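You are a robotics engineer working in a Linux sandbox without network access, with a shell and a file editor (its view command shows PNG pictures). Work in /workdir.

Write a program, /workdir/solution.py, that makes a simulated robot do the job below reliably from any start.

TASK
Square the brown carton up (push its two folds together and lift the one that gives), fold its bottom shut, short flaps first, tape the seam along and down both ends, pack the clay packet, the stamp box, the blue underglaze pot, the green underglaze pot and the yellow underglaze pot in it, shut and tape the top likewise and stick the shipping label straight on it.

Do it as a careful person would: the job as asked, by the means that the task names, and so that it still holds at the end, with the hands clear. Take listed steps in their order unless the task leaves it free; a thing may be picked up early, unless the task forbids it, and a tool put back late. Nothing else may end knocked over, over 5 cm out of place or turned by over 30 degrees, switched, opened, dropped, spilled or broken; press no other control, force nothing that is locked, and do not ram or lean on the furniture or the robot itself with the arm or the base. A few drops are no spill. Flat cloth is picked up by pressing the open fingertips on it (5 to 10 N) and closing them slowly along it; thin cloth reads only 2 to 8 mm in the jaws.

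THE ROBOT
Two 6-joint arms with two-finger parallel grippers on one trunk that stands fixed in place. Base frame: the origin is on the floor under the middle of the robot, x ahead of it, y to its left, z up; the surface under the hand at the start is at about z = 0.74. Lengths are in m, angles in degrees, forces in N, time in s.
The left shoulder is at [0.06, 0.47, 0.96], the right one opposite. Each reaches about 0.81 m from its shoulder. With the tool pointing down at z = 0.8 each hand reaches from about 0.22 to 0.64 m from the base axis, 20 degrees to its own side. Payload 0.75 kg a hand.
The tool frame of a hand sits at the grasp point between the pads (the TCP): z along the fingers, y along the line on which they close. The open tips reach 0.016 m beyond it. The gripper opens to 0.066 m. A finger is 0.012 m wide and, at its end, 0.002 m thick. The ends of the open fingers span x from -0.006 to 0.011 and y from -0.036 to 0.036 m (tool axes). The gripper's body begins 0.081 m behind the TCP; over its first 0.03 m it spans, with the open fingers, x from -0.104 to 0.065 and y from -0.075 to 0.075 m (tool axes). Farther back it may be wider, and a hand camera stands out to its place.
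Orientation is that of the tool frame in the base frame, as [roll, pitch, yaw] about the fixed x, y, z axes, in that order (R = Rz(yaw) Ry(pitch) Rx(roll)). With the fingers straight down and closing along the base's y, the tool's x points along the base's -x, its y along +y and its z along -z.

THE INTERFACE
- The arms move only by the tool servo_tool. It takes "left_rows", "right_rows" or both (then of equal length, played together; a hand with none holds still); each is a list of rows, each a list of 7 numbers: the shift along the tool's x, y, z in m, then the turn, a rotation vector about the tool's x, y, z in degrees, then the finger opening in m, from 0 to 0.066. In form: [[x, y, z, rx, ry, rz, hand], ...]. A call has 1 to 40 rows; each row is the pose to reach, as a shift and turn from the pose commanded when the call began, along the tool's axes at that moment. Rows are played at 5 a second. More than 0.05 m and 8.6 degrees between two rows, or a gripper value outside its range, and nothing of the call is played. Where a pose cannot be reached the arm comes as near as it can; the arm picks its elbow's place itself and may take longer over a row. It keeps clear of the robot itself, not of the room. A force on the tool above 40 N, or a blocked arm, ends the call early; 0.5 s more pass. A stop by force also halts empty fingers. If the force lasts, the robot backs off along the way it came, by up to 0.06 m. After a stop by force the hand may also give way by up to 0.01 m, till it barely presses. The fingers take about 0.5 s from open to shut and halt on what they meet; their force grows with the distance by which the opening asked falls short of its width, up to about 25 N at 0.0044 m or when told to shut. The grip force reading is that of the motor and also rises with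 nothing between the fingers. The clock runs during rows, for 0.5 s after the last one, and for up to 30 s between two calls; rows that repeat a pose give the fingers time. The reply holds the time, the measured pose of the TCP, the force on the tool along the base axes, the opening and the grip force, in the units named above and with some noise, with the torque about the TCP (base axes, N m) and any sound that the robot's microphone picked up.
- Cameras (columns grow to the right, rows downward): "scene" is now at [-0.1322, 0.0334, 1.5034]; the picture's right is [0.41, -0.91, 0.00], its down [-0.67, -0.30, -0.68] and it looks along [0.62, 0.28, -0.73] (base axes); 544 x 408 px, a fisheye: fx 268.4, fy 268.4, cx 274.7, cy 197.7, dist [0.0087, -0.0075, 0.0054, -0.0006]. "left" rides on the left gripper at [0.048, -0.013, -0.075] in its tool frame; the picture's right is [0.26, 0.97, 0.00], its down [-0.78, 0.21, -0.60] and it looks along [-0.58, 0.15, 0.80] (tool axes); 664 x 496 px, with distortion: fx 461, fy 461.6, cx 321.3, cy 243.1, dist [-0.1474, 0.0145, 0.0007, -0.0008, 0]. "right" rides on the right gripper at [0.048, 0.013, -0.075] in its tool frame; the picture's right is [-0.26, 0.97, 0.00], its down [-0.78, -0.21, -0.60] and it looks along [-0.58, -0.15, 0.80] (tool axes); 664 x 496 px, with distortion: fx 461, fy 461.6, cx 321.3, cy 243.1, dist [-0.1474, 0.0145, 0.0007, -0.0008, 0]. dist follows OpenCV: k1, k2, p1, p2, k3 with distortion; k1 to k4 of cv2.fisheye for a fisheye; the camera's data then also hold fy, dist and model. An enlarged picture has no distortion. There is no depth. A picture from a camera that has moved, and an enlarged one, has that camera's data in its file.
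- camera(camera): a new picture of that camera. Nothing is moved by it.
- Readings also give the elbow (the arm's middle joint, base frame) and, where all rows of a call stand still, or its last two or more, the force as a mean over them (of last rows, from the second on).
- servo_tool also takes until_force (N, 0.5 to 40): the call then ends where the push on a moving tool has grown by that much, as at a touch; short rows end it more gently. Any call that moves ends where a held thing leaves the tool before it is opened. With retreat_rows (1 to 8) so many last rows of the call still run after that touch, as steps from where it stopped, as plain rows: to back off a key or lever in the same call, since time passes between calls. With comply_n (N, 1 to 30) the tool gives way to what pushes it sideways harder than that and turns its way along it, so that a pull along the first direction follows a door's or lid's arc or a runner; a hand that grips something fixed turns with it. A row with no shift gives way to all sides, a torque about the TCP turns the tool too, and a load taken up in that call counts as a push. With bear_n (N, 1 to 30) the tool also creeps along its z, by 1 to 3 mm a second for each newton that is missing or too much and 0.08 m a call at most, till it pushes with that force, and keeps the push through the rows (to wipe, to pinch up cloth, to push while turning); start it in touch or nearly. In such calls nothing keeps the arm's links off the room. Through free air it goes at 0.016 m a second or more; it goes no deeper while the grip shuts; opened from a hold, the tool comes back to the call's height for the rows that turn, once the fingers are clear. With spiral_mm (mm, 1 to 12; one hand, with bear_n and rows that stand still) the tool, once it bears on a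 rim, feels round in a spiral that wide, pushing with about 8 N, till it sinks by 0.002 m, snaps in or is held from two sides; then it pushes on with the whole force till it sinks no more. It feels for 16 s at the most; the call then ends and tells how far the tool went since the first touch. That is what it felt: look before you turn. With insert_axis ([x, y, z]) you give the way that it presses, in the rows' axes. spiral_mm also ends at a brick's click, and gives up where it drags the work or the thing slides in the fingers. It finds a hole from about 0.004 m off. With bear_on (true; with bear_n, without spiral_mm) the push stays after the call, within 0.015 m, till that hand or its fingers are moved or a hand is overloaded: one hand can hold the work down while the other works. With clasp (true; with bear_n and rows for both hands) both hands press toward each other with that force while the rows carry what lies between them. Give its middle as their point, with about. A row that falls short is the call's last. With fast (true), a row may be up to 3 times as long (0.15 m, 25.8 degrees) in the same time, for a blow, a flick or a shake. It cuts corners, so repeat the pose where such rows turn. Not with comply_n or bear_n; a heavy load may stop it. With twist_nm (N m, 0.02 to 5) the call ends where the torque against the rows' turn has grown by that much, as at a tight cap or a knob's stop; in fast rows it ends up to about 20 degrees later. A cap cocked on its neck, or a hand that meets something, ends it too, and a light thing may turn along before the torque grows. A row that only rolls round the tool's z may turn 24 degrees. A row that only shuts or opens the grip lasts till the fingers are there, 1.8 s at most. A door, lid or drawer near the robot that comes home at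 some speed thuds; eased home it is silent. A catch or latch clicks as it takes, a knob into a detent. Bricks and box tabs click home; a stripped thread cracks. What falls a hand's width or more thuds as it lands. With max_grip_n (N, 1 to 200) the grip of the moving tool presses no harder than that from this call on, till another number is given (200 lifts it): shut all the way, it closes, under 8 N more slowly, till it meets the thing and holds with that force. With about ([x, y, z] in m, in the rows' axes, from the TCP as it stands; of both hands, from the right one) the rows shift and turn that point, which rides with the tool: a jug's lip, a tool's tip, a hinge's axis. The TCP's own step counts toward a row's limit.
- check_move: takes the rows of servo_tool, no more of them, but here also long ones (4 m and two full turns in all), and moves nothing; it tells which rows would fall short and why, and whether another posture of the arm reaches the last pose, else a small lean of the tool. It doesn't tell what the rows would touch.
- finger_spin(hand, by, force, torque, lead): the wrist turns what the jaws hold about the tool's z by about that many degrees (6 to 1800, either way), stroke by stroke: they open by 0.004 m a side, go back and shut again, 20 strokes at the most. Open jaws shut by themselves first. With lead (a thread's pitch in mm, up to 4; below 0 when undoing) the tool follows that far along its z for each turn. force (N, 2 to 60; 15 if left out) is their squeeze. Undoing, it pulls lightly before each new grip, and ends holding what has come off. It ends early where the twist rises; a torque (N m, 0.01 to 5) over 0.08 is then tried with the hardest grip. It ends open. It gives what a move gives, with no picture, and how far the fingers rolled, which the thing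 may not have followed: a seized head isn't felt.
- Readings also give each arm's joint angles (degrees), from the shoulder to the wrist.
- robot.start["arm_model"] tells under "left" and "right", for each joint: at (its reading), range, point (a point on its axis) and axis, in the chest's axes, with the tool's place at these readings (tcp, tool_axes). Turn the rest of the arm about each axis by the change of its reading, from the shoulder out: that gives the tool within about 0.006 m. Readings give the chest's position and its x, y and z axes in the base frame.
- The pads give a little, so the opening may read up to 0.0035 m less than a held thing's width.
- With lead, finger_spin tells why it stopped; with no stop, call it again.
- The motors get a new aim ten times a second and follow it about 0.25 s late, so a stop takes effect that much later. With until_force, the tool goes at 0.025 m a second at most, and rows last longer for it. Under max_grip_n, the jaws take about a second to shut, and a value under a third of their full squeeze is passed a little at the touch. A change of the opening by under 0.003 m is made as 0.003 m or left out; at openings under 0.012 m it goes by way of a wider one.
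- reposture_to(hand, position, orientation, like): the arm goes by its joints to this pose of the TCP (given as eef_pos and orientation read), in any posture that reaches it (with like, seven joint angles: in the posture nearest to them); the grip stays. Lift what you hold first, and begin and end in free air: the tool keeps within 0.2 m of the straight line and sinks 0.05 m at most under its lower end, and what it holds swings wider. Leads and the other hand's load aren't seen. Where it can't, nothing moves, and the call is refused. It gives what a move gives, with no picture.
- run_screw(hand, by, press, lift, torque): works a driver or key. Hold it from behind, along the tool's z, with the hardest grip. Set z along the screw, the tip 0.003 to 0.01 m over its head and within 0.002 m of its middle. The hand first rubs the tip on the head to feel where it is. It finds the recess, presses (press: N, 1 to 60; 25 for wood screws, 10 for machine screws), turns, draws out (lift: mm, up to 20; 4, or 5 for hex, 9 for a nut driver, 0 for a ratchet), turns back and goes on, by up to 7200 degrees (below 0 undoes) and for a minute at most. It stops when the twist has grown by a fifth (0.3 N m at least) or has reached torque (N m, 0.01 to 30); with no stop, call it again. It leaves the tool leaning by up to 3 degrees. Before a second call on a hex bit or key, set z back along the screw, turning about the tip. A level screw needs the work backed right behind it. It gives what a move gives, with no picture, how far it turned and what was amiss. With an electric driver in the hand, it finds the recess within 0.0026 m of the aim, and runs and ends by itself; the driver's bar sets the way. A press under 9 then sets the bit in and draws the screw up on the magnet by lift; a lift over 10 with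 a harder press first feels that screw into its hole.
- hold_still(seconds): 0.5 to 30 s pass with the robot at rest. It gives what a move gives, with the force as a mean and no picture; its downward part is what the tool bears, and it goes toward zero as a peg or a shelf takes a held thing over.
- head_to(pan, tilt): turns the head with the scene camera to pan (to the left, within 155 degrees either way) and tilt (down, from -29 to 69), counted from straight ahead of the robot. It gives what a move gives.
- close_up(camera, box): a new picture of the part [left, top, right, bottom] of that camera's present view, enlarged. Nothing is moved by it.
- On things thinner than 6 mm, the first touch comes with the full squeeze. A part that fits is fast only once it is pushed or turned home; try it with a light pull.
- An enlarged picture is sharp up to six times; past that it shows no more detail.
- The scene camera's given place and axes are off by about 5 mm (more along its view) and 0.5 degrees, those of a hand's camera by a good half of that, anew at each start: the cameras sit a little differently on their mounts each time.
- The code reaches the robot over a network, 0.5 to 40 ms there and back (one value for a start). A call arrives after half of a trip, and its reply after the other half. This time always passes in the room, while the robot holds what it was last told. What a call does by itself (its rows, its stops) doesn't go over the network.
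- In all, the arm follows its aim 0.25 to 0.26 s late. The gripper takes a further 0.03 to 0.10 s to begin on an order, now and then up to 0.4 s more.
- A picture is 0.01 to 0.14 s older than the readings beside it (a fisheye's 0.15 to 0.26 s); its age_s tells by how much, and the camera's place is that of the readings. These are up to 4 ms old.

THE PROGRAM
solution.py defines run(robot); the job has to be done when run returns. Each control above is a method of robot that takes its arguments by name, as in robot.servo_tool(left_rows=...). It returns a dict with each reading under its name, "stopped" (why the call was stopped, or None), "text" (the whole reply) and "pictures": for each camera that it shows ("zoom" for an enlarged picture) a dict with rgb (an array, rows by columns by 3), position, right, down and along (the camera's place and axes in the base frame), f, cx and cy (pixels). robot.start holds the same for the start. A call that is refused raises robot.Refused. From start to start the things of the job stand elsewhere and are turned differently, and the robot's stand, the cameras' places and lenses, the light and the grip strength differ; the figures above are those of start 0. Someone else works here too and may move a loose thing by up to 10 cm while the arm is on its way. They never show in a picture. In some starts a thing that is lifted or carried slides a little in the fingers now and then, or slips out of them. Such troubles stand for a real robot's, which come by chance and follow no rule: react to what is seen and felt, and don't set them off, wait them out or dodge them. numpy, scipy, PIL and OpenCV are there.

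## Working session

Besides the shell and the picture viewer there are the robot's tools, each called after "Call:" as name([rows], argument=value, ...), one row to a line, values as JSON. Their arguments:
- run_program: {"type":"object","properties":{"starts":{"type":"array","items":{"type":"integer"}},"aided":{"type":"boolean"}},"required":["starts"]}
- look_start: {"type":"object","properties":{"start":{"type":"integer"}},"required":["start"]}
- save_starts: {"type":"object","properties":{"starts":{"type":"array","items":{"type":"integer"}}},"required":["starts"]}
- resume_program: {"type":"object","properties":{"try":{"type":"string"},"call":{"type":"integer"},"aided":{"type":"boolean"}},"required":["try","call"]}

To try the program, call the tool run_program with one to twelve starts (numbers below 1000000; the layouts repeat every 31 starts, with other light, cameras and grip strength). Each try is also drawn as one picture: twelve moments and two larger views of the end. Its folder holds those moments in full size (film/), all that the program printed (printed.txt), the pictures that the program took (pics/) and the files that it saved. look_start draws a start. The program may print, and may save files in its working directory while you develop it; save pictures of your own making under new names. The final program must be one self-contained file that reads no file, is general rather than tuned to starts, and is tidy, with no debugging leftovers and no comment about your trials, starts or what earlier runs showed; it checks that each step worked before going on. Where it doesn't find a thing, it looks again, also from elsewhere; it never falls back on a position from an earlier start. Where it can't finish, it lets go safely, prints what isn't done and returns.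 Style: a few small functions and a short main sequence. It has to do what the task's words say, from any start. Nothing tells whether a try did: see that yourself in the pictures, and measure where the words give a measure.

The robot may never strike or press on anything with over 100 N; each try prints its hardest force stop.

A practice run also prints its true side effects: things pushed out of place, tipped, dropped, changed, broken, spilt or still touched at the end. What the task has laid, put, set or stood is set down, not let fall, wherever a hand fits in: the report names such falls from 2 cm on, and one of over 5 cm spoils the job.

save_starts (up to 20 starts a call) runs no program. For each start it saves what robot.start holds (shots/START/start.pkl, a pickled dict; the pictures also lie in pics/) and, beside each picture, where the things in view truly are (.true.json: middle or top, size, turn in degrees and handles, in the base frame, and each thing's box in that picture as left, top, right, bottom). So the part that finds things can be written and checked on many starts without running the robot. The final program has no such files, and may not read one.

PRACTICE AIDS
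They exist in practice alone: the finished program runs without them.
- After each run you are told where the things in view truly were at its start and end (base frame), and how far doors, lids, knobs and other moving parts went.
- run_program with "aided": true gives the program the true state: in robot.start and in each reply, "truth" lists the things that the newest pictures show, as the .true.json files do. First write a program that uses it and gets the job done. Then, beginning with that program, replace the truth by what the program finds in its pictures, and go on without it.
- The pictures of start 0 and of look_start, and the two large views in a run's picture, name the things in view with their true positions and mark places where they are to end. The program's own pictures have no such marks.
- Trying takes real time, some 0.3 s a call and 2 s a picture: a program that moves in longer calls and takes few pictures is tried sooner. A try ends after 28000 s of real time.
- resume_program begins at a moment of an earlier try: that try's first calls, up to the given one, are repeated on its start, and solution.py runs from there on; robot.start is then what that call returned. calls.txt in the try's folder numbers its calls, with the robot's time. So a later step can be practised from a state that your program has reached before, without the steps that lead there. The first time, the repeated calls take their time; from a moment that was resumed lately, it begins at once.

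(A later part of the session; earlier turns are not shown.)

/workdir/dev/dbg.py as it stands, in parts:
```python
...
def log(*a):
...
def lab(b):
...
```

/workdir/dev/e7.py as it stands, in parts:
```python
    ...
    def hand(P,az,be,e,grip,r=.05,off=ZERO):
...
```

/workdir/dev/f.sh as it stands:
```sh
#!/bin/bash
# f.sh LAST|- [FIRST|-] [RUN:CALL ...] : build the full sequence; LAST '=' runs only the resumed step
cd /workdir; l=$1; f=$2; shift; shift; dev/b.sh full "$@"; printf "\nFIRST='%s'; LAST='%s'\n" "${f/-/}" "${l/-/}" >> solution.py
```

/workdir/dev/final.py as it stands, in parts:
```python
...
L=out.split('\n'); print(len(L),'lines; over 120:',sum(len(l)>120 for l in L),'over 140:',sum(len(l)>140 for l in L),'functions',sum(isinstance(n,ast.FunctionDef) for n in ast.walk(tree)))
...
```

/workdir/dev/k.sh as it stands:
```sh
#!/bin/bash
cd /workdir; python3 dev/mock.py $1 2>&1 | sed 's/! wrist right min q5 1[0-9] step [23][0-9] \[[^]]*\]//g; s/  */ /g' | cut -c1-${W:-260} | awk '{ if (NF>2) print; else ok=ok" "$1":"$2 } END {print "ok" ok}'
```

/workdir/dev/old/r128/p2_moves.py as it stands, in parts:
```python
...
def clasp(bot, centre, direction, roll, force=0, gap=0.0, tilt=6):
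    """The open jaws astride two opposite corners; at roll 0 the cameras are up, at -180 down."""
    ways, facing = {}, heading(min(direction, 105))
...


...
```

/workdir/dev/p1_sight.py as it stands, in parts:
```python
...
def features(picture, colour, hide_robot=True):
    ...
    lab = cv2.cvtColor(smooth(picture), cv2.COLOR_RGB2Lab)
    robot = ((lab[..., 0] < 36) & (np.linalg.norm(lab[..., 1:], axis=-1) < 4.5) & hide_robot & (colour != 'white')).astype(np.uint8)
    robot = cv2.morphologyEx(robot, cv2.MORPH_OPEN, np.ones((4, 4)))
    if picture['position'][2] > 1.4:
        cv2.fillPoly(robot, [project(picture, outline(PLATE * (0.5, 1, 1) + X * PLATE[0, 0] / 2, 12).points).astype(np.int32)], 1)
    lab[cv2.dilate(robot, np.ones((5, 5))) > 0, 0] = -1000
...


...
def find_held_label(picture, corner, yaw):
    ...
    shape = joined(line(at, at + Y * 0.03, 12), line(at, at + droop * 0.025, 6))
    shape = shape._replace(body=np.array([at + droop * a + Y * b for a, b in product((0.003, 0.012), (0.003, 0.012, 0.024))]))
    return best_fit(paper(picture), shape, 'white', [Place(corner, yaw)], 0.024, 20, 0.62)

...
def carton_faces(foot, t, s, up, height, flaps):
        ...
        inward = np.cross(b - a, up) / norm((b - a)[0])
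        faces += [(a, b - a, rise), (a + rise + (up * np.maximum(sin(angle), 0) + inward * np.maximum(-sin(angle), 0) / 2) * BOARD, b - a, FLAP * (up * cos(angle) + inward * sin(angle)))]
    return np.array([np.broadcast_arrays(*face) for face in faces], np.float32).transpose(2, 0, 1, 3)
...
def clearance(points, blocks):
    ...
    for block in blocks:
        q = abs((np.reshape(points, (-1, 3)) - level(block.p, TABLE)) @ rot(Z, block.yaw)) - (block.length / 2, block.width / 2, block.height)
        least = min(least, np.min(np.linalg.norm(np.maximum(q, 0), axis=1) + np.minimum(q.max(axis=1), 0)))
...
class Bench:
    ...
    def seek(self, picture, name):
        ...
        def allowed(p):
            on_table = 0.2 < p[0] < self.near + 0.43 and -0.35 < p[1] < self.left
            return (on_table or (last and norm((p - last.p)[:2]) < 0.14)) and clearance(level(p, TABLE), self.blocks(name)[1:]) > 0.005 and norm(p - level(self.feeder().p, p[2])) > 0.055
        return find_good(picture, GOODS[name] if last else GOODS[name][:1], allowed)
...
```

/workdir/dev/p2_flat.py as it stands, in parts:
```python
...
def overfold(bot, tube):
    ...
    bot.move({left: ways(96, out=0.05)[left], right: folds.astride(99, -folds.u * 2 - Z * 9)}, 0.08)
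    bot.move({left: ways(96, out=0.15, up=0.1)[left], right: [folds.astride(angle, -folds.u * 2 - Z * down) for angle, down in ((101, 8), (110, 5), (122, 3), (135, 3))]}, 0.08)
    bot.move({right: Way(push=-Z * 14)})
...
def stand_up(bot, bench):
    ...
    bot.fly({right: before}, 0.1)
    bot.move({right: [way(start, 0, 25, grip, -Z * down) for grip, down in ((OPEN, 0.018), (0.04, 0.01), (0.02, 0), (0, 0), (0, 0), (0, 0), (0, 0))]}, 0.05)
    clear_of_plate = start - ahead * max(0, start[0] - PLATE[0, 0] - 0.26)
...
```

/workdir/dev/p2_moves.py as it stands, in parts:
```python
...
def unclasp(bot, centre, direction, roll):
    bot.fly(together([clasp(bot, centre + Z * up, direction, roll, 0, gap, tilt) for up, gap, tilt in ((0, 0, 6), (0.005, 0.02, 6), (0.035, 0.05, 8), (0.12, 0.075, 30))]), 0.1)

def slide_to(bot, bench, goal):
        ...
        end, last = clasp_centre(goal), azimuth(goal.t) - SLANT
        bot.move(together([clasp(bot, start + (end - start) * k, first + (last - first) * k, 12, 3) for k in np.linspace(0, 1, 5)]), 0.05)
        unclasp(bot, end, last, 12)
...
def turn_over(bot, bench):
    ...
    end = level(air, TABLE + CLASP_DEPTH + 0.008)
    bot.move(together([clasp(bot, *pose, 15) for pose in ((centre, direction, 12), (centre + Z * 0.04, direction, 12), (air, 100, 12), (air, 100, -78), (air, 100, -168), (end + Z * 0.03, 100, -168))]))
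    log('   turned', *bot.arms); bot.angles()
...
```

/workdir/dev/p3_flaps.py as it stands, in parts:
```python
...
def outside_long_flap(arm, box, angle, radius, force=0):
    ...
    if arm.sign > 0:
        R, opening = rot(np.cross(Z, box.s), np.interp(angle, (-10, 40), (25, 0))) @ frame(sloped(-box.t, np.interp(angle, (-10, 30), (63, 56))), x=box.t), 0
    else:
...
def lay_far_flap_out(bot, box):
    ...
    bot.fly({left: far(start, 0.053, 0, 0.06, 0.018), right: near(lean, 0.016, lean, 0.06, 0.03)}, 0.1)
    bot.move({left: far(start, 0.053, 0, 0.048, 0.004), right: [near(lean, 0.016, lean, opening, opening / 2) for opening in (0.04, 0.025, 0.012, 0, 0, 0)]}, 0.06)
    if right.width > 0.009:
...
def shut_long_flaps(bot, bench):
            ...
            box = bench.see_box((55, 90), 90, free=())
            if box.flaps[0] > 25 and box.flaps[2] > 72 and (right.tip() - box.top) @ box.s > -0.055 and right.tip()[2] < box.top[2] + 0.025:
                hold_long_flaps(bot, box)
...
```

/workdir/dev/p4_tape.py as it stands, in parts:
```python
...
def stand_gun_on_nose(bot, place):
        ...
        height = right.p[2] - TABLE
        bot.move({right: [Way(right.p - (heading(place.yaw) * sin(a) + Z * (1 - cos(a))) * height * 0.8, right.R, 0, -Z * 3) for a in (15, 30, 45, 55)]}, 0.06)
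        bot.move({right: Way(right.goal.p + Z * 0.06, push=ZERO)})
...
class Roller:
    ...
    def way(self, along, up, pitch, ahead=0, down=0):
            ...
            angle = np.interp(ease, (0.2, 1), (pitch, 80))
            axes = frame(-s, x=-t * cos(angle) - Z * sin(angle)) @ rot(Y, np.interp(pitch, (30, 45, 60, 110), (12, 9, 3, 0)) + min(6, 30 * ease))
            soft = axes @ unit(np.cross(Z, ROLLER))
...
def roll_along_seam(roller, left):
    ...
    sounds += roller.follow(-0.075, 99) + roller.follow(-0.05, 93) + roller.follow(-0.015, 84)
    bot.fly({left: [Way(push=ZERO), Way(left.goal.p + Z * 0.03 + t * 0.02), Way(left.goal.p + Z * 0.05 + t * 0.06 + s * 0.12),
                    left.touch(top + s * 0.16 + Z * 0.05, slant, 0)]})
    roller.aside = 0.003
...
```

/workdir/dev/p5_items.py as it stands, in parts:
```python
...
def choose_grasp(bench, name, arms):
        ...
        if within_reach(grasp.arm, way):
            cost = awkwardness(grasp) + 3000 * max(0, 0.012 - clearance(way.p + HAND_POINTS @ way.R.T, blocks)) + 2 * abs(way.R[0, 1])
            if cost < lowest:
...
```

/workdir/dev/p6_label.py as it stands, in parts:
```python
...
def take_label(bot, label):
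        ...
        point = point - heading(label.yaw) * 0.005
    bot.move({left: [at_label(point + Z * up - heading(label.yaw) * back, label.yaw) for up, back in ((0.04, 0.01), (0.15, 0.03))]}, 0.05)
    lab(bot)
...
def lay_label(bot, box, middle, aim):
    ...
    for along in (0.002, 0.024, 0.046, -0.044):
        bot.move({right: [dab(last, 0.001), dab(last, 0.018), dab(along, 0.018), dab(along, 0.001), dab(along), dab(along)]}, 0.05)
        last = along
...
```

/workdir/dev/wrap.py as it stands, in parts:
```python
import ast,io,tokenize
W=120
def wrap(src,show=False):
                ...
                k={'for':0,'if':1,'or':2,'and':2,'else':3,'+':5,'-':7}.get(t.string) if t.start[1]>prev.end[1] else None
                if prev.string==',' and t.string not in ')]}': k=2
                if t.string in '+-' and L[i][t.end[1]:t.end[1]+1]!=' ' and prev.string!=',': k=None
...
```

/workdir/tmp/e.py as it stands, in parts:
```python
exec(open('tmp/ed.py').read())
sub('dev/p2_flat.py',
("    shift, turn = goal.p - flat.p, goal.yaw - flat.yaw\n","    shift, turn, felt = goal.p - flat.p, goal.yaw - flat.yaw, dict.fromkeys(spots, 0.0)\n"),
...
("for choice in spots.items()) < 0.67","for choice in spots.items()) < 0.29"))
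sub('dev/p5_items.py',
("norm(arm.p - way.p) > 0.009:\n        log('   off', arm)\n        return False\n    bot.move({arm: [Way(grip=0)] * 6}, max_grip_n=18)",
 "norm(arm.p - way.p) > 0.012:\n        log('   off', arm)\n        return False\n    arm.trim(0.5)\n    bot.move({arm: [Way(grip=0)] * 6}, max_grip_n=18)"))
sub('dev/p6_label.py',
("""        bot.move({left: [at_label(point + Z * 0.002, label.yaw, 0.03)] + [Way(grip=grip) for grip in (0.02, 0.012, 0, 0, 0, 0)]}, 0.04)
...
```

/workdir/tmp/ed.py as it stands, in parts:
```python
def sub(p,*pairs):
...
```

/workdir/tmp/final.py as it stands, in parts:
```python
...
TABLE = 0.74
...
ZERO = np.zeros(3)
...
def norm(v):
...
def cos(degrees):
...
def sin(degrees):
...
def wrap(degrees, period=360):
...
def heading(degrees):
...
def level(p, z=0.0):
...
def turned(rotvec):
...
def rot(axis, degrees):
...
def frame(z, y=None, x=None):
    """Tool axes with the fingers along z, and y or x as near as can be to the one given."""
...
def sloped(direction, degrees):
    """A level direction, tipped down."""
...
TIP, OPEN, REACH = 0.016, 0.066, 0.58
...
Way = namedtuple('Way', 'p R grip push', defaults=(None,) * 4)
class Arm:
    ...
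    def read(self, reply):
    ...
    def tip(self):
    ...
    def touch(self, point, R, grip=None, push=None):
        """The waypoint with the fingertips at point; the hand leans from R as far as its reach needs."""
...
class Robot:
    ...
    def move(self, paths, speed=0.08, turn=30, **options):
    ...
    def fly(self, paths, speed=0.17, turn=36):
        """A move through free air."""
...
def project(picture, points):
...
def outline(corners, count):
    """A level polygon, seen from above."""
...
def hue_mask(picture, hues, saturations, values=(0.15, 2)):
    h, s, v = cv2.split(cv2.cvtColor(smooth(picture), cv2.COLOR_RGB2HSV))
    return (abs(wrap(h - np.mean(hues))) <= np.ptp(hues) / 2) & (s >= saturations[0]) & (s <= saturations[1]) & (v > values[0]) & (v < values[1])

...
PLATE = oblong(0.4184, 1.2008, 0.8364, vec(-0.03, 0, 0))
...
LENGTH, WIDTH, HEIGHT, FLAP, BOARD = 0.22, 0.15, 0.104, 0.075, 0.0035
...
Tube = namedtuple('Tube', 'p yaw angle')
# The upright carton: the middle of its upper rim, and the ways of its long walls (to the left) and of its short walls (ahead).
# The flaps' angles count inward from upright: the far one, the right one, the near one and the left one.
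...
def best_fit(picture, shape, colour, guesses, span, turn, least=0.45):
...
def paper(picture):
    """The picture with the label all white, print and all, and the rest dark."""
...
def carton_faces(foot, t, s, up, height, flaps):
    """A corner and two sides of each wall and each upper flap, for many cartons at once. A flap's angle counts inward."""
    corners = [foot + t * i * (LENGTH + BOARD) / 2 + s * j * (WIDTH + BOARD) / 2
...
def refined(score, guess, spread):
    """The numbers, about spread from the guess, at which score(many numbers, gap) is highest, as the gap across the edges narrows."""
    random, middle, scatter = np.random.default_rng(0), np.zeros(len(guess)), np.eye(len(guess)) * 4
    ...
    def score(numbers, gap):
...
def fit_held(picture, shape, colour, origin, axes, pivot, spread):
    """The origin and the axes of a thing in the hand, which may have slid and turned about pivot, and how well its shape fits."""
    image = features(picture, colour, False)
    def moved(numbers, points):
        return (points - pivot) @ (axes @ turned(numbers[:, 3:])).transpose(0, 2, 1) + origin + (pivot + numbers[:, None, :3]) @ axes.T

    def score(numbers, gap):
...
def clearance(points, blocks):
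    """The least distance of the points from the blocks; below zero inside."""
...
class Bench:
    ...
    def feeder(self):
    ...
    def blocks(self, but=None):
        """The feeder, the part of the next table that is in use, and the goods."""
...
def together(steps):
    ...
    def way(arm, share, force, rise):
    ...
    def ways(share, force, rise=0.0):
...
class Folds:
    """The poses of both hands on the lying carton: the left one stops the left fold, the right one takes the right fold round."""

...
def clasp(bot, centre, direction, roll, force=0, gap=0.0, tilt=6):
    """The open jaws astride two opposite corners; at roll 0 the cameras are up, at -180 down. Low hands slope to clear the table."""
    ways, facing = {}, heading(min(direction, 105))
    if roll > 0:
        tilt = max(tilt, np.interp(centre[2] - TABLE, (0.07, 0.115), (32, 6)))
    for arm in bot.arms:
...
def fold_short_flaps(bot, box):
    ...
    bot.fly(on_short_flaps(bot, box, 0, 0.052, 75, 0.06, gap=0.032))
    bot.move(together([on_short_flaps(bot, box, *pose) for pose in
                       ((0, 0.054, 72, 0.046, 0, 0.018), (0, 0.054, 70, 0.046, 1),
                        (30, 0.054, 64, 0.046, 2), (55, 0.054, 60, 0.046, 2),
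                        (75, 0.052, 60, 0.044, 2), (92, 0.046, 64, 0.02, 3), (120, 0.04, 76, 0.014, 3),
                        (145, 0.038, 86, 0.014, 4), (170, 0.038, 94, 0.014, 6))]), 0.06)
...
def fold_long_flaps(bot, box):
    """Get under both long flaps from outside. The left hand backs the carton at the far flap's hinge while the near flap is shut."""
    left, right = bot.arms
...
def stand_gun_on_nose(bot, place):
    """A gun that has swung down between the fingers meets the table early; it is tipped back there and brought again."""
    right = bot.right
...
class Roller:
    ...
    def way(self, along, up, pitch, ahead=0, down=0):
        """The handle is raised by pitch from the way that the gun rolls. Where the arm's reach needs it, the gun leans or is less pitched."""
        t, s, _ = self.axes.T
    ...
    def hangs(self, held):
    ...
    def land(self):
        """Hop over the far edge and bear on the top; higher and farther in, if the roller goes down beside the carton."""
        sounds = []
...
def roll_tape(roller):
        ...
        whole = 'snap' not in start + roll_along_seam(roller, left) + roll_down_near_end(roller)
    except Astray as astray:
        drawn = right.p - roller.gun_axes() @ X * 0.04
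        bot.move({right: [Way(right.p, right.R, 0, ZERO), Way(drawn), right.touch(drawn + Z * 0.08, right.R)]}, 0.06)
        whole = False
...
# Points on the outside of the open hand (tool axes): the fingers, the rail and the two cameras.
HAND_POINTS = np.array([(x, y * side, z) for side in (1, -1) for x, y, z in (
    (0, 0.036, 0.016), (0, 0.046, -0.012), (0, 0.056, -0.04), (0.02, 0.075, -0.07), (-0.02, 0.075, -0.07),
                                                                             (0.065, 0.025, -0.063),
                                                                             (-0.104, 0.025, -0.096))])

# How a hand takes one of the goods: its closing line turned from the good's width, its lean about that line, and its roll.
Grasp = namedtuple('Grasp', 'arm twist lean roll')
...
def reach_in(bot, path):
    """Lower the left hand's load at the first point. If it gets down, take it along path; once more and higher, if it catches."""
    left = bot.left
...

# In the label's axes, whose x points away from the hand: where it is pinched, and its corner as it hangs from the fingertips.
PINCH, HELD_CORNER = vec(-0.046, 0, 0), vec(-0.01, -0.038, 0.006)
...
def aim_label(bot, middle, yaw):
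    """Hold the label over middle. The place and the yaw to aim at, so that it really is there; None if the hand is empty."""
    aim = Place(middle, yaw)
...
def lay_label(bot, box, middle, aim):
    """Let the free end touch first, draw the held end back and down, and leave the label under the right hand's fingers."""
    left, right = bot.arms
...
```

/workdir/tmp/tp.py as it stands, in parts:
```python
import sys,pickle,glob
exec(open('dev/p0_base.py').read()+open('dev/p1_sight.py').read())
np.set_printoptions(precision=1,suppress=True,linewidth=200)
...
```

```bash
cd /workdir && python3 - <<'E'
exec(open('tmp/ed.py').read())
sub('dev/p1_sight.py',
("    return (abs(wrap(h - np.mean(hues))) <= np.ptp(hues) / 2) & (s >= saturations[0]) & (s <= saturations[1]) & (v > values[0]) & (v < values[1])",
 "    in_hue = abs(wrap(h - np.mean(hues))) <= np.ptp(hues) / 2\n    return in_hue & (s >= saturations[0]) & (s <= saturations[1]) & (v > values[0]) & (v < values[1])"),
("""    robot = ((lab[..., 0] < 36) & (np.linalg.norm(lab[..., 1:], axis=-1) < 4.5) & hide_robot & (colour != 'white')).astype(np.uint8)
    robot = cv2.morphologyEx(robot, cv2.MORPH_OPEN, np.ones((4, 4)))""",
"""    dark = (lab[..., 0] < 36) & (np.linalg.norm(lab[..., 1:], axis=-1) < 4.5) & hide_robot & (colour != 'white')
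    robot = cv2.morphologyEx(dark.astype(np.uint8), cv2.MORPH_OPEN, np.ones((4, 4)))"""),
("        cv2.fillPoly(robot, [project(picture, outline(PLATE * (0.5, 1, 1) + X * PLATE[0, 0] / 2, 12).points).astype(np.int32)], 1)",
 "        plate = outline(PLATE * (0.5, 1, 1) + X * PLATE[0, 0] / 2, 12).points\n        cv2.fillPoly(robot, [project(picture, plate).astype(np.int32)], 1)"),
("""    shape = shape._replace(body=np.array([at + droop * a + Y * b for a, b in product((0.003, 0.012), (0.003, 0.012, 0.024))]))
    return best_fit(paper(picture), shape, 'white',""","""    body = np.array([at + droop * a + Y * b for a, b in product((0.003, 0.012), (0.003, 0.012, 0.024))])
    return best_fit(paper(picture), shape._replace(body=body), 'white',"""),
("        faces += [(a, b - a, rise), (a + rise + (up * np.maximum(sin(angle), 0) + inward * np.maximum(-sin(angle), 0) / 2) * BOARD, b - a, FLAP * (up * cos(angle) + inward * sin(angle)))]",
 "        hinge = a + rise + (up * np.maximum(sin(angle), 0) + inward * np.maximum(-sin(angle), 0) / 2) * BOARD\n        faces += [(a, b - a, rise), (hinge, b - a, FLAP * (up * cos(angle) + inward * sin(angle)))]"),
("        return (points - pivot) @ (axes @ turned(numbers[:, 3:])).transpose(0, 2, 1) + origin + (pivot + numbers[:, None, :3]) @ axes.T",
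 "        turns = (axes @ turned(numbers[:, 3:])).transpose(0, 2, 1)\n        return (points - pivot) @ turns + origin + (pivot + numbers[:, None, :3]) @ axes.T"),
("        q = abs((np.reshape(points, (-1, 3)) - level(block.p, TABLE)) @ rot(Z, block.yaw)) - (block.length / 2, block.width / 2, block.height)",
 "        local = (np.reshape(points, (-1, 3)) - level(block.p, TABLE)) @ rot(Z, block.yaw)\n        q = abs(local) - (block.length / 2, block.width / 2, block.height)"),
("            return (on_table or (last and norm((p - last.p)[:2]) < 0.14)) and clearance(level(p, TABLE), self.blocks(name)[1:]) > 0.005 and norm(p - level(self.feeder().p, p[2])) > 0.055",
 "            return ((on_table or (last and norm((p - last.p)[:2]) < 0.14))\n                    and clearance(level(p, TABLE), self.blocks(name)[1:]) > 0.005\n                    and norm(p - level(self.feeder().p, p[2])) > 0.055)"),
('"""A corner and two sides of each wall and each upper flap, for many cartons at once. A flap\'s angle counts inward."""','"""A corner and two sides of each wall and each upper flap, for many cartons at once."""'),
('"""The numbers, about spread from the guess, at which score(many numbers, gap) is highest, as the gap across the edges narrows."""','"""The numbers, about spread from the guess, with the best score(many numbers, gap) as the edges\' gap narrows."""'),
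('"""The origin and the axes of a thing in the hand, which may have slid and turned about pivot, and how well its shape fits."""','"""The origin, the axes and the score of a thing in the hand, which may have slid and turned about pivot."""'),
("# The upright carton: the middle of its upper rim, and the ways of its long walls (to the left) and of its short walls (ahead).","# The upright carton: the middle of its upper rim, the way of its long walls (to the left) and of its short ones."))
sub('dev/p2_flat.py',
("    bot.move({left: ways(96, out=0.15, up=0.1)[left], right: [folds.astride(angle, -folds.u * 2 - Z * down) for angle, down in ((101, 8), (110, 5), (122, 3), (135, 3))]}, 0.08)",
 "    onward = [folds.astride(angle, -folds.u * 2 - Z * down) for angle, down in ((101, 8), (110, 5), (122, 3), (135, 3))]\n    bot.move({left: ways(96, out=0.15, up=0.1)[left], right: onward}, 0.08)"),
("    bot.move({right: [way(start, 0, 25, grip, -Z * down) for grip, down in ((OPEN, 0.018), (0.04, 0.01), (0.02, 0), (0, 0), (0, 0), (0, 0), (0, 0))]}, 0.05)",
 "    closing = [(OPEN, 0.018), (0.04, 0.01), (0.02, 0)] + [(0, 0)] * 4\n    bot.move({right: [way(start, 0, 25, grip, -Z * down) for grip, down in closing]}, 0.05)"),
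('"""The poses of both hands on the lying carton: the left one stops the left fold, the right one takes the right fold round."""','"""Both hands on the lying carton: the left one stops the left fold, the right one takes the right fold round."""'))
sub('dev/p2_moves.py',
('"""The open jaws astride two opposite corners; at roll 0 the cameras are up, at -180 down. Low hands slope to clear the table."""','"""The open jaws astride two opposite corners; at roll 0 the cameras are up, at -180 down."""'),
("    if roll > 0:\n","    if roll > 0:  # low hands slope, to clear the table\n"),
("    bot.fly(together([clasp(bot, centre + Z * up, direction, roll, 0, gap, tilt) for up, gap, tilt in ((0, 0, 6), (0.005, 0.02, 6), (0.035, 0.05, 8), (0.12, 0.075, 30))]), 0.1)",
 "    away = ((0, 0, 6), (0.005, 0.02, 6), (0.035, 0.05, 8), (0.12, 0.075, 30))\n    bot.fly(together([clasp(bot, centre + Z * up, direction, roll, 0, gap, tilt) for up, gap, tilt in away]), 0.1)"),
("        bot.move(together([clasp(bot, start + (end - start) * k, first + (last - first) * k, 12, 3) for k in np.linspace(0, 1, 5)]), 0.05)",
 "        poses = zip(np.linspace(start, end, 5), np.linspace(first, last, 5))\n        bot.move(together([clasp(bot, *pose, 12, 3) for pose in poses]), 0.05)"),
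("    bot.move(together([clasp(bot, *pose, 15) for pose in ((centre, direction, 12), (centre + Z * 0.04, direction, 12), (air, 100, 12), (air, 100, -78), (air, 100, -168), (end + Z * 0.03, 100, -168))]))",
 "    poses = ((centre, direction, 12), (centre + Z * 0.04, direction, 12),\n             (air, 100, 12), (air, 100, -78), (air, 100, -168), (end + Z * 0.03, 100, -168))\n    bot.move(together([clasp(bot, *pose, 15) for pose in poses]))"))
sub('dev/p3_flaps.py',
("        R, opening = rot(np.cross(Z, box.s), np.interp(angle, (-10, 40), (25, 0))) @ frame(sloped(-box.t, np.interp(angle, (-10, 30), (63, 56))), x=box.t), 0",
 "        lean, slope = np.interp(angle, (-10, 40), (25, 0)), np.interp(angle, (-10, 30), (63, 56))\n        R, opening = rot(np.cross(Z, box.s), lean) @ frame(sloped(-box.t, slope), x=box.t), 0"),
("    bot.move({left: far(start, 0.053, 0, 0.048, 0.004), right: [near(lean, 0.016, lean, opening, opening / 2) for opening in (0.04, 0.025, 0.012, 0, 0, 0)]}, 0.06)",
 "    pinch = [near(lean, 0.016, lean, opening, opening / 2) for opening in (0.04, 0.025, 0.012, 0, 0, 0)]\n    bot.move({left: far(start, 0.053, 0, 0.048, 0.004), right: pinch}, 0.06)"),
("""    bot.move(together([on_short_flaps(bot, box, *pose) for pose in
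                       ((0, 0.054, 72, 0.046, 0, 0.018), (0, 0.054, 70, 0.046, 1), (30, 0.054, 64, 0.046, 2), (55, 0.054, 60, 0.046, 2),
                        (75, 0.052, 60, 0.044, 2), (92, 0.046, 64, 0.02, 3), (120, 0.04, 76, 0.014, 3), (145, 0.038, 86, 0.014, 4), (170, 0.038, 94, 0.014, 6))]), 0.06)
""","""    inward = ((0, 0.054, 72, 0.046, 0, 0.018), (0, 0.054, 70, 0.046, 1), (30, 0.054, 64, 0.046, 2),
              (55, 0.054, 60, 0.046, 2), (75, 0.052, 60, 0.044, 2), (92, 0.046, 64, 0.02, 3),
              (120, 0.04, 76, 0.014, 3), (145, 0.038, 86, 0.014, 4), (170, 0.038, 94, 0.014, 6))
    bot.move(together([on_short_flaps(bot, box, *pose) for pose in inward]), 0.06)
"""),
("            if box.flaps[0] > 25 and box.flaps[2] > 72 and (right.tip() - box.top) @ box.s > -0.055 and right.tip()[2] < box.top[2] + 0.025:",
 "            tip = right.tip() - box.top\n            if box.flaps[0] > 25 and box.flaps[2] > 72 and tip @ box.s > -0.055 and tip[2] < 0.025:"),
('"""Get under both long flaps from outside. The left hand backs the carton at the far flap\'s hinge while the near flap is shut."""','"""Get under both long flaps from outside. The left hand backs the carton while the near flap is shut."""'))
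sub('dev/p4_tape.py',
("        bot.move({right: [Way(right.p - (heading(place.yaw) * sin(a) + Z * (1 - cos(a))) * height * 0.8, right.R, 0, -Z * 3) for a in (15, 30, 45, 55)]}, 0.06)",
 "        arc = [(heading(place.yaw) * sin(a) + Z * (1 - cos(a))) * height * 0.8 for a in (15, 30, 45, 55)]\n        bot.move({right: [Way(right.p - back, right.R, 0, -Z * 3) for back in arc]}, 0.06)"),
("            axes = frame(-s, x=-t * cos(angle) - Z * sin(angle)) @ rot(Y, np.interp(pitch, (30, 45, 60, 110), (12, 9, 3, 0)) + min(6, 30 * ease))",
 "            lean = np.interp(pitch, (30, 45, 60, 110), (12, 9, 3, 0)) + min(6, 30 * ease)\n            axes = frame(-s, x=-t * cos(angle) - Z * sin(angle)) @ rot(Y, lean)"),
("""    bot.fly({left: [Way(push=ZERO), Way(left.goal.p + Z * 0.03 + t * 0.02), Way(left.goal.p + Z * 0.05 + t * 0.06 + s * 0.12),
                    left.touch(top + s * 0.16 + Z * 0.05, slant, 0)]})""","""    away = [Way(left.goal.p + Z * 0.03 + t * 0.02), Way(left.goal.p + Z * 0.05 + t * 0.06 + s * 0.12)]
    bot.fly({left: [Way(push=ZERO), *away, left.touch(top + s * 0.16 + Z * 0.05, slant, 0)]})"""),
('"""Hop over the far edge and bear on the top; higher and farther in, if the roller goes down beside the carton."""','"""Hop over the far edge and bear on the top; higher and farther in, if the roller goes down beside it."""'),
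('"""The handle is raised by pitch from the way that the gun rolls. Where the arm\'s reach needs it, the gun leans or is less pitched."""','"""The handle is raised by pitch. Where the arm\'s reach needs it, the gun leans or is less pitched."""'),
('"""A gun that has swung down between the fingers meets the table early; it is tipped back there and brought again."""','"""A gun that has swung down between the fingers meets the table early; it is tipped back and brought again."""'),
("    except Astray as astray:\n        log('   again', astray)\n","    except Astray:\n        log('   again', sys.exc_info()[1])\n"))
sub('dev/p5_items.py',
("""HAND_POINTS = np.array([(x, y * side, z) for side in (1, -1) for x, y, z in (
    (0, 0.036, 0.016), (0, 0.046, -0.012), (0, 0.056, -0.04), (0.02, 0.075, -0.07), (-0.02, 0.075, -0.07), (0.065, 0.025, -0.063), (-0.104, 0.025, -0.096))])""",
"""HAND_POINTS = np.array([(x, y * side, z) for side in (1, -1) for x, y, z in (
    (0, 0.036, 0.016), (0, 0.046, -0.012), (0, 0.056, -0.04), (0.02, 0.075, -0.07), (-0.02, 0.075, -0.07),
    (0.065, 0.025, -0.063), (-0.104, 0.025, -0.096))])"""),
("            cost = awkwardness(grasp) + 3000 * max(0, 0.012 - clearance(way.p + HAND_POINTS @ way.R.T, blocks)) + 2 * abs(way.R[0, 1])",
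 "            crowding = max(0, 0.012 - clearance(way.p + HAND_POINTS @ way.R.T, blocks))\n            cost = awkwardness(grasp) + 3000 * crowding + 2 * abs(way.R[0, 1])"),
('"""Lower the left hand\'s load at the first point. If it gets down, take it along path; once more and higher, if it catches."""','"""Lower the left hand\'s load at the first point, if it can, and take it along path; higher, if it catches."""'),
("# How a hand takes one of the goods: its closing line turned from the good's width, its lean about that line, and its roll.","# How a hand takes a good: its closing line turned from the good's width, its lean about that line, and its roll."))
sub('dev/p6_label.py',
("    bot.move({left: [at_label(point + Z * up - heading(label.yaw) * back, label.yaw) for up, back in ((0.04, 0.01), (0.15, 0.03))]}, 0.05)",
 "    shifts = [Z * up - heading(label.yaw) * back for up, back in ((0.04, 0.01), (0.15, 0.03))]\n    bot.move({left: [at_label(point + shift, label.yaw) for shift in shifts]}, 0.05)"),
("        bot.move({right: [dab(last, 0.001), dab(last, 0.018), dab(along, 0.018), dab(along, 0.001), dab(along), dab(along)]}, 0.05)",
 "        step = [dab(last, 0.001), dab(last, 0.018), dab(along, 0.018), dab(along, 0.001)]\n        bot.move({right: step + [dab(along)] * 2}, 0.05)"),
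('"""Hold the label over middle. The place and the yaw to aim at, so that it really is there; None if the hand is empty."""','"""Hold the label over middle. The place and the yaw to aim at, to have it there; None if the hand is empty."""'),
('"""Let the free end touch first, draw the held end back and down, and leave the label under the right hand\'s fingers."""','"""Let the free end touch first, draw the held end back and down, and leave the label under the right hand."""'),
("# In the label's axes, whose x points away from the hand: where it is pinched, and its corner as it hangs from the fingertips.","# In the label's axes, whose x points away from the hand: where it is pinched, and its corner as it hangs."))
sub('dev/wrap.py',("if prev.string==',' and t.string not in ')]}': k=2","if prev.string==',' and t.string not in ')]}': k=2 if not re.search(r'for [\\w, ]*$',L[i][:prev.end[1]]) else None"),("import ast,io","import re,ast,io"))
E
grep -n "^import\|^from" dev/dbg.py; python3 dev/final.py tmp/final.py; sed -n '/^# -.*the label/,$p' dev/p6_label.py
```

```text
3:import builtins, json, pickle

-----

undefined set() unused set()
2230 lines; over 120: 0 over 140: 0 functions 235
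# ---------------------------------------------------------------- the label

# In the label's axes, whose x points away from the hand: where it is pinched, and its corner as it hangs.
PINCH, HELD_CORNER = vec(-0.046, 0, 0), vec(-0.01, -0.038, 0.006)
# How far beside the seam its middle belongs.
LABEL_OFFSET = 0.028
# The sag of its corner makes the hanging label look turned by up to so many degrees.
SAG_TWIST = 12
# The joint angles near which the left hand lies level.
LEVEL_POSTURE = vec(30, 40, 100, -30, -35, -50)


def at_label(point, yaw, grip=None):
    """The left fingertips at point, on the near end of a label that points along yaw."""
    return at_tip(point, rot(Z, yaw) @ rot(Y, 31) @ frame(heading(-42), x=heading(48)), grip)


def take_label(bot, label):
    """Lift and pinch the end that overhangs the feeder; jaws that stay apart have the feeder between them."""
    left, point, back = bot.left, level(label.p, LABEL_LEVEL) + rot(Z, label.yaw) @ PINCH, -heading(label.yaw - 42)
    bot.swing({left: at_label(point + back * 0.04 + Z * 0.13, label.yaw, 0.03)}, near=LEVEL_POSTURE)
    bot.fly({left: at_label(point + back * 0.04 + Z * 0.008, label.yaw)}, 0.1)
    for _ in range(4):
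        bot.move({left: [at_label(point + sloped(heading(label.yaw), -75) * up, label.yaw, grip) for up, grip in
                         ((0.002, 0.03), (0.006, 0.02), (0.01, 0.012), (0.013, 0.012), *[(0.013, 0)] * 4)]}, 0.04)
        bot.zoom(point, .1); lab(bot)
        if left.width < 0.003:
            break
        bot.move({left: [Way(grip=0.03)] * 3})
        point = point - heading(label.yaw) * 0.005
    shifts = [Z * up - heading(label.yaw) * back for up, back in ((0.04, 0.01), (0.15, 0.03))]
    bot.move({left: [at_label(point + shift, label.yaw) for shift in shifts]}, 0.05)
    lab(bot)


def aim_label(bot, middle, yaw):
    """Hold the label over middle. The place and the yaw to aim at, to have it there; None if the hand is empty."""
    aim = Place(middle, yaw)
    for _ in range(2):
        hover = rot(Z, yaw) @ vec(-0.01, 0, 0.1)
        bot.swing({bot.left: at_label(aim.p + hover, aim.yaw)}, 0.1, LEVEL_POSTURE)
        bot.call('hold_still', seconds=1)
        corner = middle + hover + rot(Z, yaw) @ HELD_CORNER
        seen = find_held_label(bot.zoom(corner, 0.1), corner, yaw)
        lab(bot); log('   label', seen and (mm((seen.p - corner) @ rot(Z, yaw)), round(seen.yaw - yaw, 1), round(seen.score, 2)))
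        if not seen:
            return None
        across, twist = heading(yaw + 90), seen.yaw - yaw
        aim = Place(aim.p - across * (across @ (seen.p - corner)), aim.yaw - twist * (abs(twist) > SAG_TWIST))
    return aim


def lay_label(bot, box, middle, aim):
    """Let the free end touch first, draw the held end back and down, and leave the label under the right hand."""
    left, right = bot.arms

    def held(along, up, grip=None):
        return at_label(aim.p + box.t * along + Z * up, aim.yaw, grip)

    def dab(along, up=0.0):
        return right.touch(middle + box.t * along + Z * up, frame(sloped(box.t, 70), y=box.s), 0.042, -Z * 7 * (up == 0))

    bot.move({left: [held(0.012, 0.065), held(0.028, 0.045), held(0.04, 0.022), held(0.046, 0.008)]}, 0.03)
    bot.zoom(middle, .13); lab(bot)
    bot.swing({right: dab(-0.02, 0.08)})
    bot.fly({right: dab(-0.02, 0.02)})
    bot.move({right: [dab(-0.02, 0.001), dab(-0.02)]}, 0.04)
    bot.move({left: [held(0.046, 0.012, 0.014)] * 3})
    bot.move({left: held(0.08, 0.014)}, 0.03)
    bot.fly({left: held(0.11, 0.12)})
    bot.zoom(middle, .13); lab(bot)
    last = -0.02
    for along in (0.002, 0.024, 0.046, -0.044):
        step = [dab(last, 0.001), dab(last, 0.018), dab(along, 0.018), dab(along, 0.001)]
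        bot.move({right: step + [dab(along)] * 2}, 0.05)
        last = along
    bot.move({right: [dab(last, 0.001), dab(last, 0.06)]})


def stick_label(bot, bench):
    """Lay the label lengthwise on the far half of the top, as the instruction sheet shows it."""
    for _ in range(4):
        box = bench.see_box(90, 90)
        middle, yaw = box.top + Z * BOARD + box.s * LABEL_OFFSET, azimuth(-box.t)
        take_label(bot, bench.see_label())
        aim = aim_label(bot, middle, yaw)
        if aim:
            lay_label(bot, box, middle, aim)
            return check_label(bot, bench.see_box(90, 90))
    raise Failure('the label cannot be picked up')


def check_label(bot, box):
    guess = Place(box.top + box.s * LABEL_OFFSET, azimuth(-box.t))
    shape = outline(oblong(0.114, 0.076, box.top[2] + BOARD), 10)
    label = bot.find('label on the carton', lambda picture: best_fit(paper(picture), shape, 'white', [guess], 0.04, 25, 0.55), box.top, 0.16)
    lab(bot); log('   stuck', mm((label.p - box.top) @ np.column_stack([box.t, box.s])), round(label.yaw - guess.yaw, 1), round(label.score, 2))
    if abs(label.yaw - guess.yaw) > 10:
        raise Failure('the label is not straight')
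```

```bash
cd /workdir && sed -i '3s/.*/import builtins, json, pickle, sys/' dev/dbg.py && python3 - <<'E'
p='dev/p0_base.py'; s=open(p).read()
if not s.startswith('"""'):
    open(p,'w').write('''"""Set a flat carton up, tape its bottom, pack it, tape its top and stick the label on.

The steps are listed in STEPS, at the end of the file. Things are found by fitting their outlines to the pictures,
and the arms are led by a model of their soft joints. Lengths are in m, angles in degrees and forces in N.
"""
'''+s)
E
dev/f.sh - - && dev/k.sh 0,7 | tail -3; python3 dev/final.py && python3 -m py_compile solution.py && grep -c "log(\|truth\|open(" solution.py; mkdir -p dev/old/r136 && cp dev/p?_*.py dev/old/r136/
```

```text
ok 0:929s 7:903s

-----

undefined set() unused set()
2235 lines; over 120: 0 over 140: 0 functions 235
1
```

Call:
run_program(starts=[105,106,107,108,109,110,111,112,113,114,115,116])

```text
start 105: the program ran to its end; ended at 1153 s after 547 calls; force stops 0; side effects: none; picture: runs/136_start105/film.png
truly, at the start (base frame, m): brown carton middle [0.484, -0.243, 0.742], turned -64.0 degrees; clay packet middle [0.481, 0.167, 0.759], turned 13.0 degrees; brown carton inside top [0.439, -0.265, 0.818], turned -64.0 degrees; stamp box middle [0.433, 0.038, 0.756], turned 73.0 degrees; blue underglaze pot middle [0.4, 0.151, 0.763], turned 177.0 degrees; green underglaze pot middle [0.613, 0.151, 0.763], turned 28.0 degrees; yellow underglaze pot middle [0.489, -0.061, 0.763], turned -2.0 degrees; shipping label middle [0.582, 0.003, 0.815], turned -91.0 degrees; brown carton left bottom flap middle [0.388, -0.251, 0.748], turned to 0.0 degrees (shut 90.0, open 0.0); brown carton front bottom flap middle [0.4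, -0.284, 0.742], turned to 0.0 degrees (shut 90.0, open 0.0); brown carton left wall middle [0.469, -0.211, 0.748], turned to 2.0 degrees (shut 90.0, open 0.0); red wedge middle [0.525, 0.636, 0.797], turned -90.0 degrees; brown carton left top flap middle [0.55, -0.172, 0.748], turned to 0.0 degrees (shut 90.0, open 0.0); slip funnel middle [0.525, 0.687, 0.769], turned -90.0 degrees; brown carton back bottom flap middle [0.465, -0.419, 0.751], turned to 0.0 degrees (shut 90.0, open 0.0); slip funnel middle [0.525, 0.733, 0.769], turned -90.0 degrees
truly, at the end (base frame, m): brown carton middle [0.479, -0.035, 0.797], turned -39.0 degrees; yellow underglaze pot middle [0.419, -0.085, 0.768], turned 70.0 degrees; shipping label middle [0.456, -0.072, 0.855], turned -128.0 degrees; middle mould piece middle [0.535, 0.513, 0.779], turned -98.0 degrees; red wedge middle [0.525, 0.636, 0.797], turned -90.0 degrees; brown carton back top flap middle [0.411, -0.129, 0.853], turned to 90.3 degrees (shut 90.0, open 0.0); brown carton back wall middle [0.387, -0.159, 0.797], turned to 92.6 degrees (shut 90.0, open 0.0); middle mould piece middle [0.6, 0.428, 0.779], turned -85.0 degrees; brown carton right top flap middle [0.489, -0.145, 0.849], turned to 90.1 degrees (shut 90.0, open 0.0); slip funnel middle [0.525, 0.687, 0.769], turned -90.0 degrees
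truly, parts that move: brown carton left bottom flap turns from 90 (shut) to 0 (open) degrees: 0 at the start, -6.5 to 149.1 on the way, 89.7 at the end; brown carton front bottom flap turns from 90 (shut) to 0 (open) degrees: 0 at the start, -32.4 to 90.5 on the way, 90 at the end; brown carton left wall turns from 90 (shut) to 0 (open) degrees: 2 at the start, 2 to 135 on the way, 87.4 at the end; brown carton left top flap turns from 90 (shut) to 0 (open) degrees: 0 at the start, -84.7 to 150.6 on the way, 90.8 at the end; brown carton back bottom flap turns from 90 (shut) to 0 (open) degrees: 0 at the start, -31.6 to 90.5 on the way, 90 at the end; brown carton back wall turns from 90 (shut) to 0 (open) degrees: 178 at the start, 45 to 178 on the way, 92.6 at the end; brown carton front top flap turns from 90 (shut) to 0 (open) degrees: 0 at the start, -117.8 to 90.4 on the way, 90.3 at the end; brown carton back top flap turns from 90 (shut) to 0 (open) degrees: 0 at the start, -33.8 to 90.4 on the way, 90.3 at the end

start 106: the program ran to its end; ended at 1110 s after 519 calls; force stops 0; side effects: none; picture: runs/136_start106/film.png
truly, at the start (base frame, m): brown carton middle [0.446, -0.072, 0.742], turned -81.0 degrees; clay packet middle [0.475, 0.202, 0.759], turned 130.0 degrees; brown carton inside top [0.397, -0.08, 0.818], turned -81.0 degrees; stamp box middle [0.544, 0.1, 0.756], turned 63.0 degrees; blue underglaze pot middle [0.587, 0.247, 0.763], turned -171.0 degrees; green underglaze pot middle [0.365, 0.217, 0.763], turned -87.0 degrees; yellow underglaze pot middle [0.359, 0.121, 0.763], turned 65.0 degrees; shipping label middle [0.68, 0.185, 0.815], turned -105.0 degrees; brown carton left bottom flap middle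 [0.352, -0.052, 0.748], turned to 0.0 degrees (shut 90.0, open 0.0); brown carton front bottom flap middle [0.354, -0.088, 0.742], turned to 0.0 degrees (shut 90.0, open 0.0); brown carton left wall middle [0.44, -0.038, 0.748], turned to 2.0 degrees (shut 90.0, open 0.0); brown carton back bottom flap middle [0.378, -0.235, 0.751], turned to 0.0 degrees (shut 90.0, open 0.0); brown carton back wall middle [0.471, -0.22, 0.751], turned to 178.0 degrees (shut 90.0, open 0.0); brown carton left top flap middle [0.529, -0.023, 0.748], turned to 0.0 degrees (shut 90.0, open 0.0); brown carton front top flap middle [0.539, -0.057, 0.742], turned to 0.0 degrees (shut 90.0, open 0.0); brown carton back top flap middle [0.563, -0.205, 0.751], turned to 0.0 degrees (shut 90.0, open 0.0)
truly, at the end (base frame, m): brown carton middle [0.439, -0.04, 0.797], turned -42.0 degrees; yellow underglaze pot middle [0.375, -0.093, 0.768], turned 116.0 degrees; shipping label middle [0.41, -0.082, 0.855], turned -132.0 degrees; middle mould piece middle [0.485, 0.664, 0.779], turned -98.0 degrees; middle mould piece middle [0.55, 0.579, 0.779], turned -85.0 degrees; brown carton back top flap middle [0.367, -0.131, 0.853], turned to 90.1 degrees (shut 90.0, open 0.0); brown carton right top flap middle [0.445, -0.15, 0.849], turned to 90.8 degrees (shut 90.0, open 0.0); brown carton back wall middle [0.342, -0.16, 0.797], turned to 92.5 degrees (shut 90.0, open 0.0); red tape gun middle [0.561, -0.48, 0.769], turned 23.0 degrees; brown carton right wall middle [0.474, -0.174, 0.797], turned to 87.5 degrees (shut 90.0, open 0.0)
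truly, parts that move: brown carton left bottom flap turns from 90 (shut) to 0 (open) degrees: 0 at the start, -2 to 155.6 on the way, 89.7 at the end; brown carton front bottom flap turns from 90 (shut) to 0 (open) degrees: 0 at the start, -32.2 to 90.5 on the way, 90 at the end; brown carton left wall turns from 90 (shut) to 0 (open) degrees: 2 at the start, 2 to 135 on the way, 87.5 at the end; brown carton back bottom flap turns from 90 (shut) to 0 (open) degrees: 0 at the start, -30.9 to 90.5 on the way, 90 at the end; brown carton back wall turns from 90 (shut) to 0 (open) degrees: 178 at the start, 45 to 178 on the way, 92.5 at the end; brown carton left top flap turns from 90 (shut) to 0 (open) degrees: 0 at the start, -86 to 156 on the way, 94 at the end; brown carton front top flap turns from 90 (shut) to 0 (open) degrees: 0 at the start, -126.6 to 90.4 on the way, 90.4 at the end; brown carton back top flap turns from 90 (shut) to 0 (open) degrees: 0 at the start, -29.9 to 90.4 on the way, 90.1 at the end

start 107: the program ran to its end; ended at 1120 s after 529 calls; force stops 0; side effects: none; picture: runs/136_start107/film.png
truly, at the start (base frame, m): brown carton middle [0.422, -0.146, 0.742], turned -71.0 degrees; clay packet middle [0.309, 0.308, 0.759], turned -48.0 degrees; brown carton inside top [0.375, -0.162, 0.818], turned -71.0 degrees; stamp box middle [0.478, 0.132, 0.756], turned 122.0 degrees; blue underglaze pot middle [0.403, 0.022, 0.763], turned 43.0 degrees; green underglaze pot middle [0.322, 0.137, 0.763], turned 136.0 degrees; yellow underglaze pot middle [0.463, 0.237, 0.763], turned 141.0 degrees; shipping label middle [0.603, 0.167, 0.815], turned -124.0 degrees; brown carton left bottom flap middle [0.326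, -0.142, 0.748], turned to 0.0 degrees (shut 90.0, open 0.0); brown carton front bottom flap middle [0.333, -0.176, 0.742], turned to 0.0 degrees (shut 90.0, open 0.0); brown carton left wall middle [0.411, -0.113, 0.748], turned to 2.0 degrees (shut 90.0, open 0.0); brown carton left top flap middle [0.496, -0.084, 0.748], turned to 0.0 degrees (shut 90.0, open 0.0); label feeder middle [0.624, 0.153, 0.777], turned -124.0 degrees; brown carton back bottom flap middle [0.381, -0.318, 0.751], turned to 0.0 degrees (shut 90.0, open 0.0); brown carton front top flap middle [0.511, -0.116, 0.742], turned to 0.0 degrees (shut 90.0, open 0.0); brown carton back wall middle [0.47, -0.288, 0.751], turned to 178.0 degrees (shut 90.0, open 0.0)
truly, at the end (base frame, m): brown carton middle [0.436, -0.038, 0.797], turned -40.0 degrees; yellow underglaze pot middle [0.378, -0.082, 0.768], turned -164.0 degrees; shipping label middle [0.405, -0.077, 0.855], turned -131.0 degrees; middle mould piece middle [0.435, 0.613, 0.779], turned -98.0 degrees; middle mould piece middle [0.5, 0.528, 0.779], turned -85.0 degrees; red tape gun middle [0.475, -0.492, 0.769], turned 6.0 degrees; red wedge middle [0.425, 0.736, 0.797], turned -90.0 degrees; brown carton back top flap middle [0.367, -0.131, 0.853], turned to 90.1 degrees (shut 90.0, open 0.0); pressure block middle [0.545, 0.615, 0.775], turned -86.0 degrees; brown carton back wall middle [0.342, -0.161, 0.797], turned to 92.5 degrees (shut 90.0, open 0.0); brown carton right top flap middle [0.445, -0.148, 0.849], turned to 90.8 degrees (shut 90.0, open 0.0); brown carton right wall middle [0.475, -0.171, 0.797], turned to 87.5 degrees (shut 90.0, open 0.0)
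truly, parts that move: brown carton left bottom flap turns from 90 (shut) to 0 (open) degrees: 0 at the start, -1 to 154.2 on the way, 89.7 at the end; brown carton front bottom flap turns from 90 (shut) to 0 (open) degrees: 0 at the start, -30.7 to 90.5 on the way, 90 at the end; brown carton left wall turns from 90 (shut) to 0 (open) degrees: 2 at the start, 2 to 135 on the way, 87.5 at the end; brown carton left top flap turns from 90 (shut) to 0 (open) degrees: 0 at the start, -85.5 to 156.3 on the way, 94.1 at the end; brown carton back bottom flap turns from 90 (shut) to 0 (open) degrees: 0 at the start, -32.2 to 90.5 on the way, 90 at the end; brown carton front top flap turns from 90 (shut) to 0 (open) degrees: 0 at the start, -125.6 to 90.4 on the way, 90.4 at the end; brown carton back wall turns from 90 (shut) to 0 (open) degrees: 178 at the start, 45 to 178 on the way, 92.5 at the end; brown carton back top flap turns from 90 (shut) to 0 (open) degrees: 0 at the start, -30.4 to 90.4 on the way, 90.1 at the end

start 108: the program ran to its end; ended at 1116 s after 533 calls; force stops 0; side effects: none; picture: runs/136_start108/film.png
truly, at the start (base frame, m): brown carton middle [0.458, -0.116, 0.742], turned -106.0 degrees; clay packet middle [0.409, 0.068, 0.759], turned 1.0 degrees; brown carton inside top [0.41, -0.102, 0.818], turned -106.0 degrees; stamp box middle [0.435, 0.263, 0.756], turned -150.0 degrees; blue underglaze pot middle [0.307, 0.042, 0.763], turned 135.0 degrees; green underglaze pot middle [0.452, 0.167, 0.763], turned 3.0 degrees; yellow underglaze pot middle [0.499, 0.1, 0.763], turned 84.0 degrees; shipping label middle [0.62, 0.133, 0.815], turned -123.0 degrees; brown carton back bottom flap middle [0.327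, -0.235, 0.751], turned to 0.0 degrees (shut 90.0, open 0.0); brown carton front bottom flap middle [0.367, -0.09, 0.742], turned to 0.0 degrees (shut 90.0, open 0.0); brown carton left bottom flap middle [0.381, -0.058, 0.748], turned to 0.0 degrees (shut 90.0, open 0.0); brown carton back wall middle [0.417, -0.26, 0.751], turned to 178.0 degrees (shut 90.0, open 0.0); brown carton left wall middle [0.467, -0.082, 0.748], turned to 2.0 degrees (shut 90.0, open 0.0); brown carton back top flap middle [0.507, -0.286, 0.751], turned to 0.0 degrees (shut 90.0, open 0.0); brown carton front top flap middle [0.548, -0.141, 0.742], turned to 0.0 degrees (shut 90.0, open 0.0); brown carton left top flap middle [0.554, -0.107, 0.748], turned to 0.0 degrees (shut 90.0, open 0.0)
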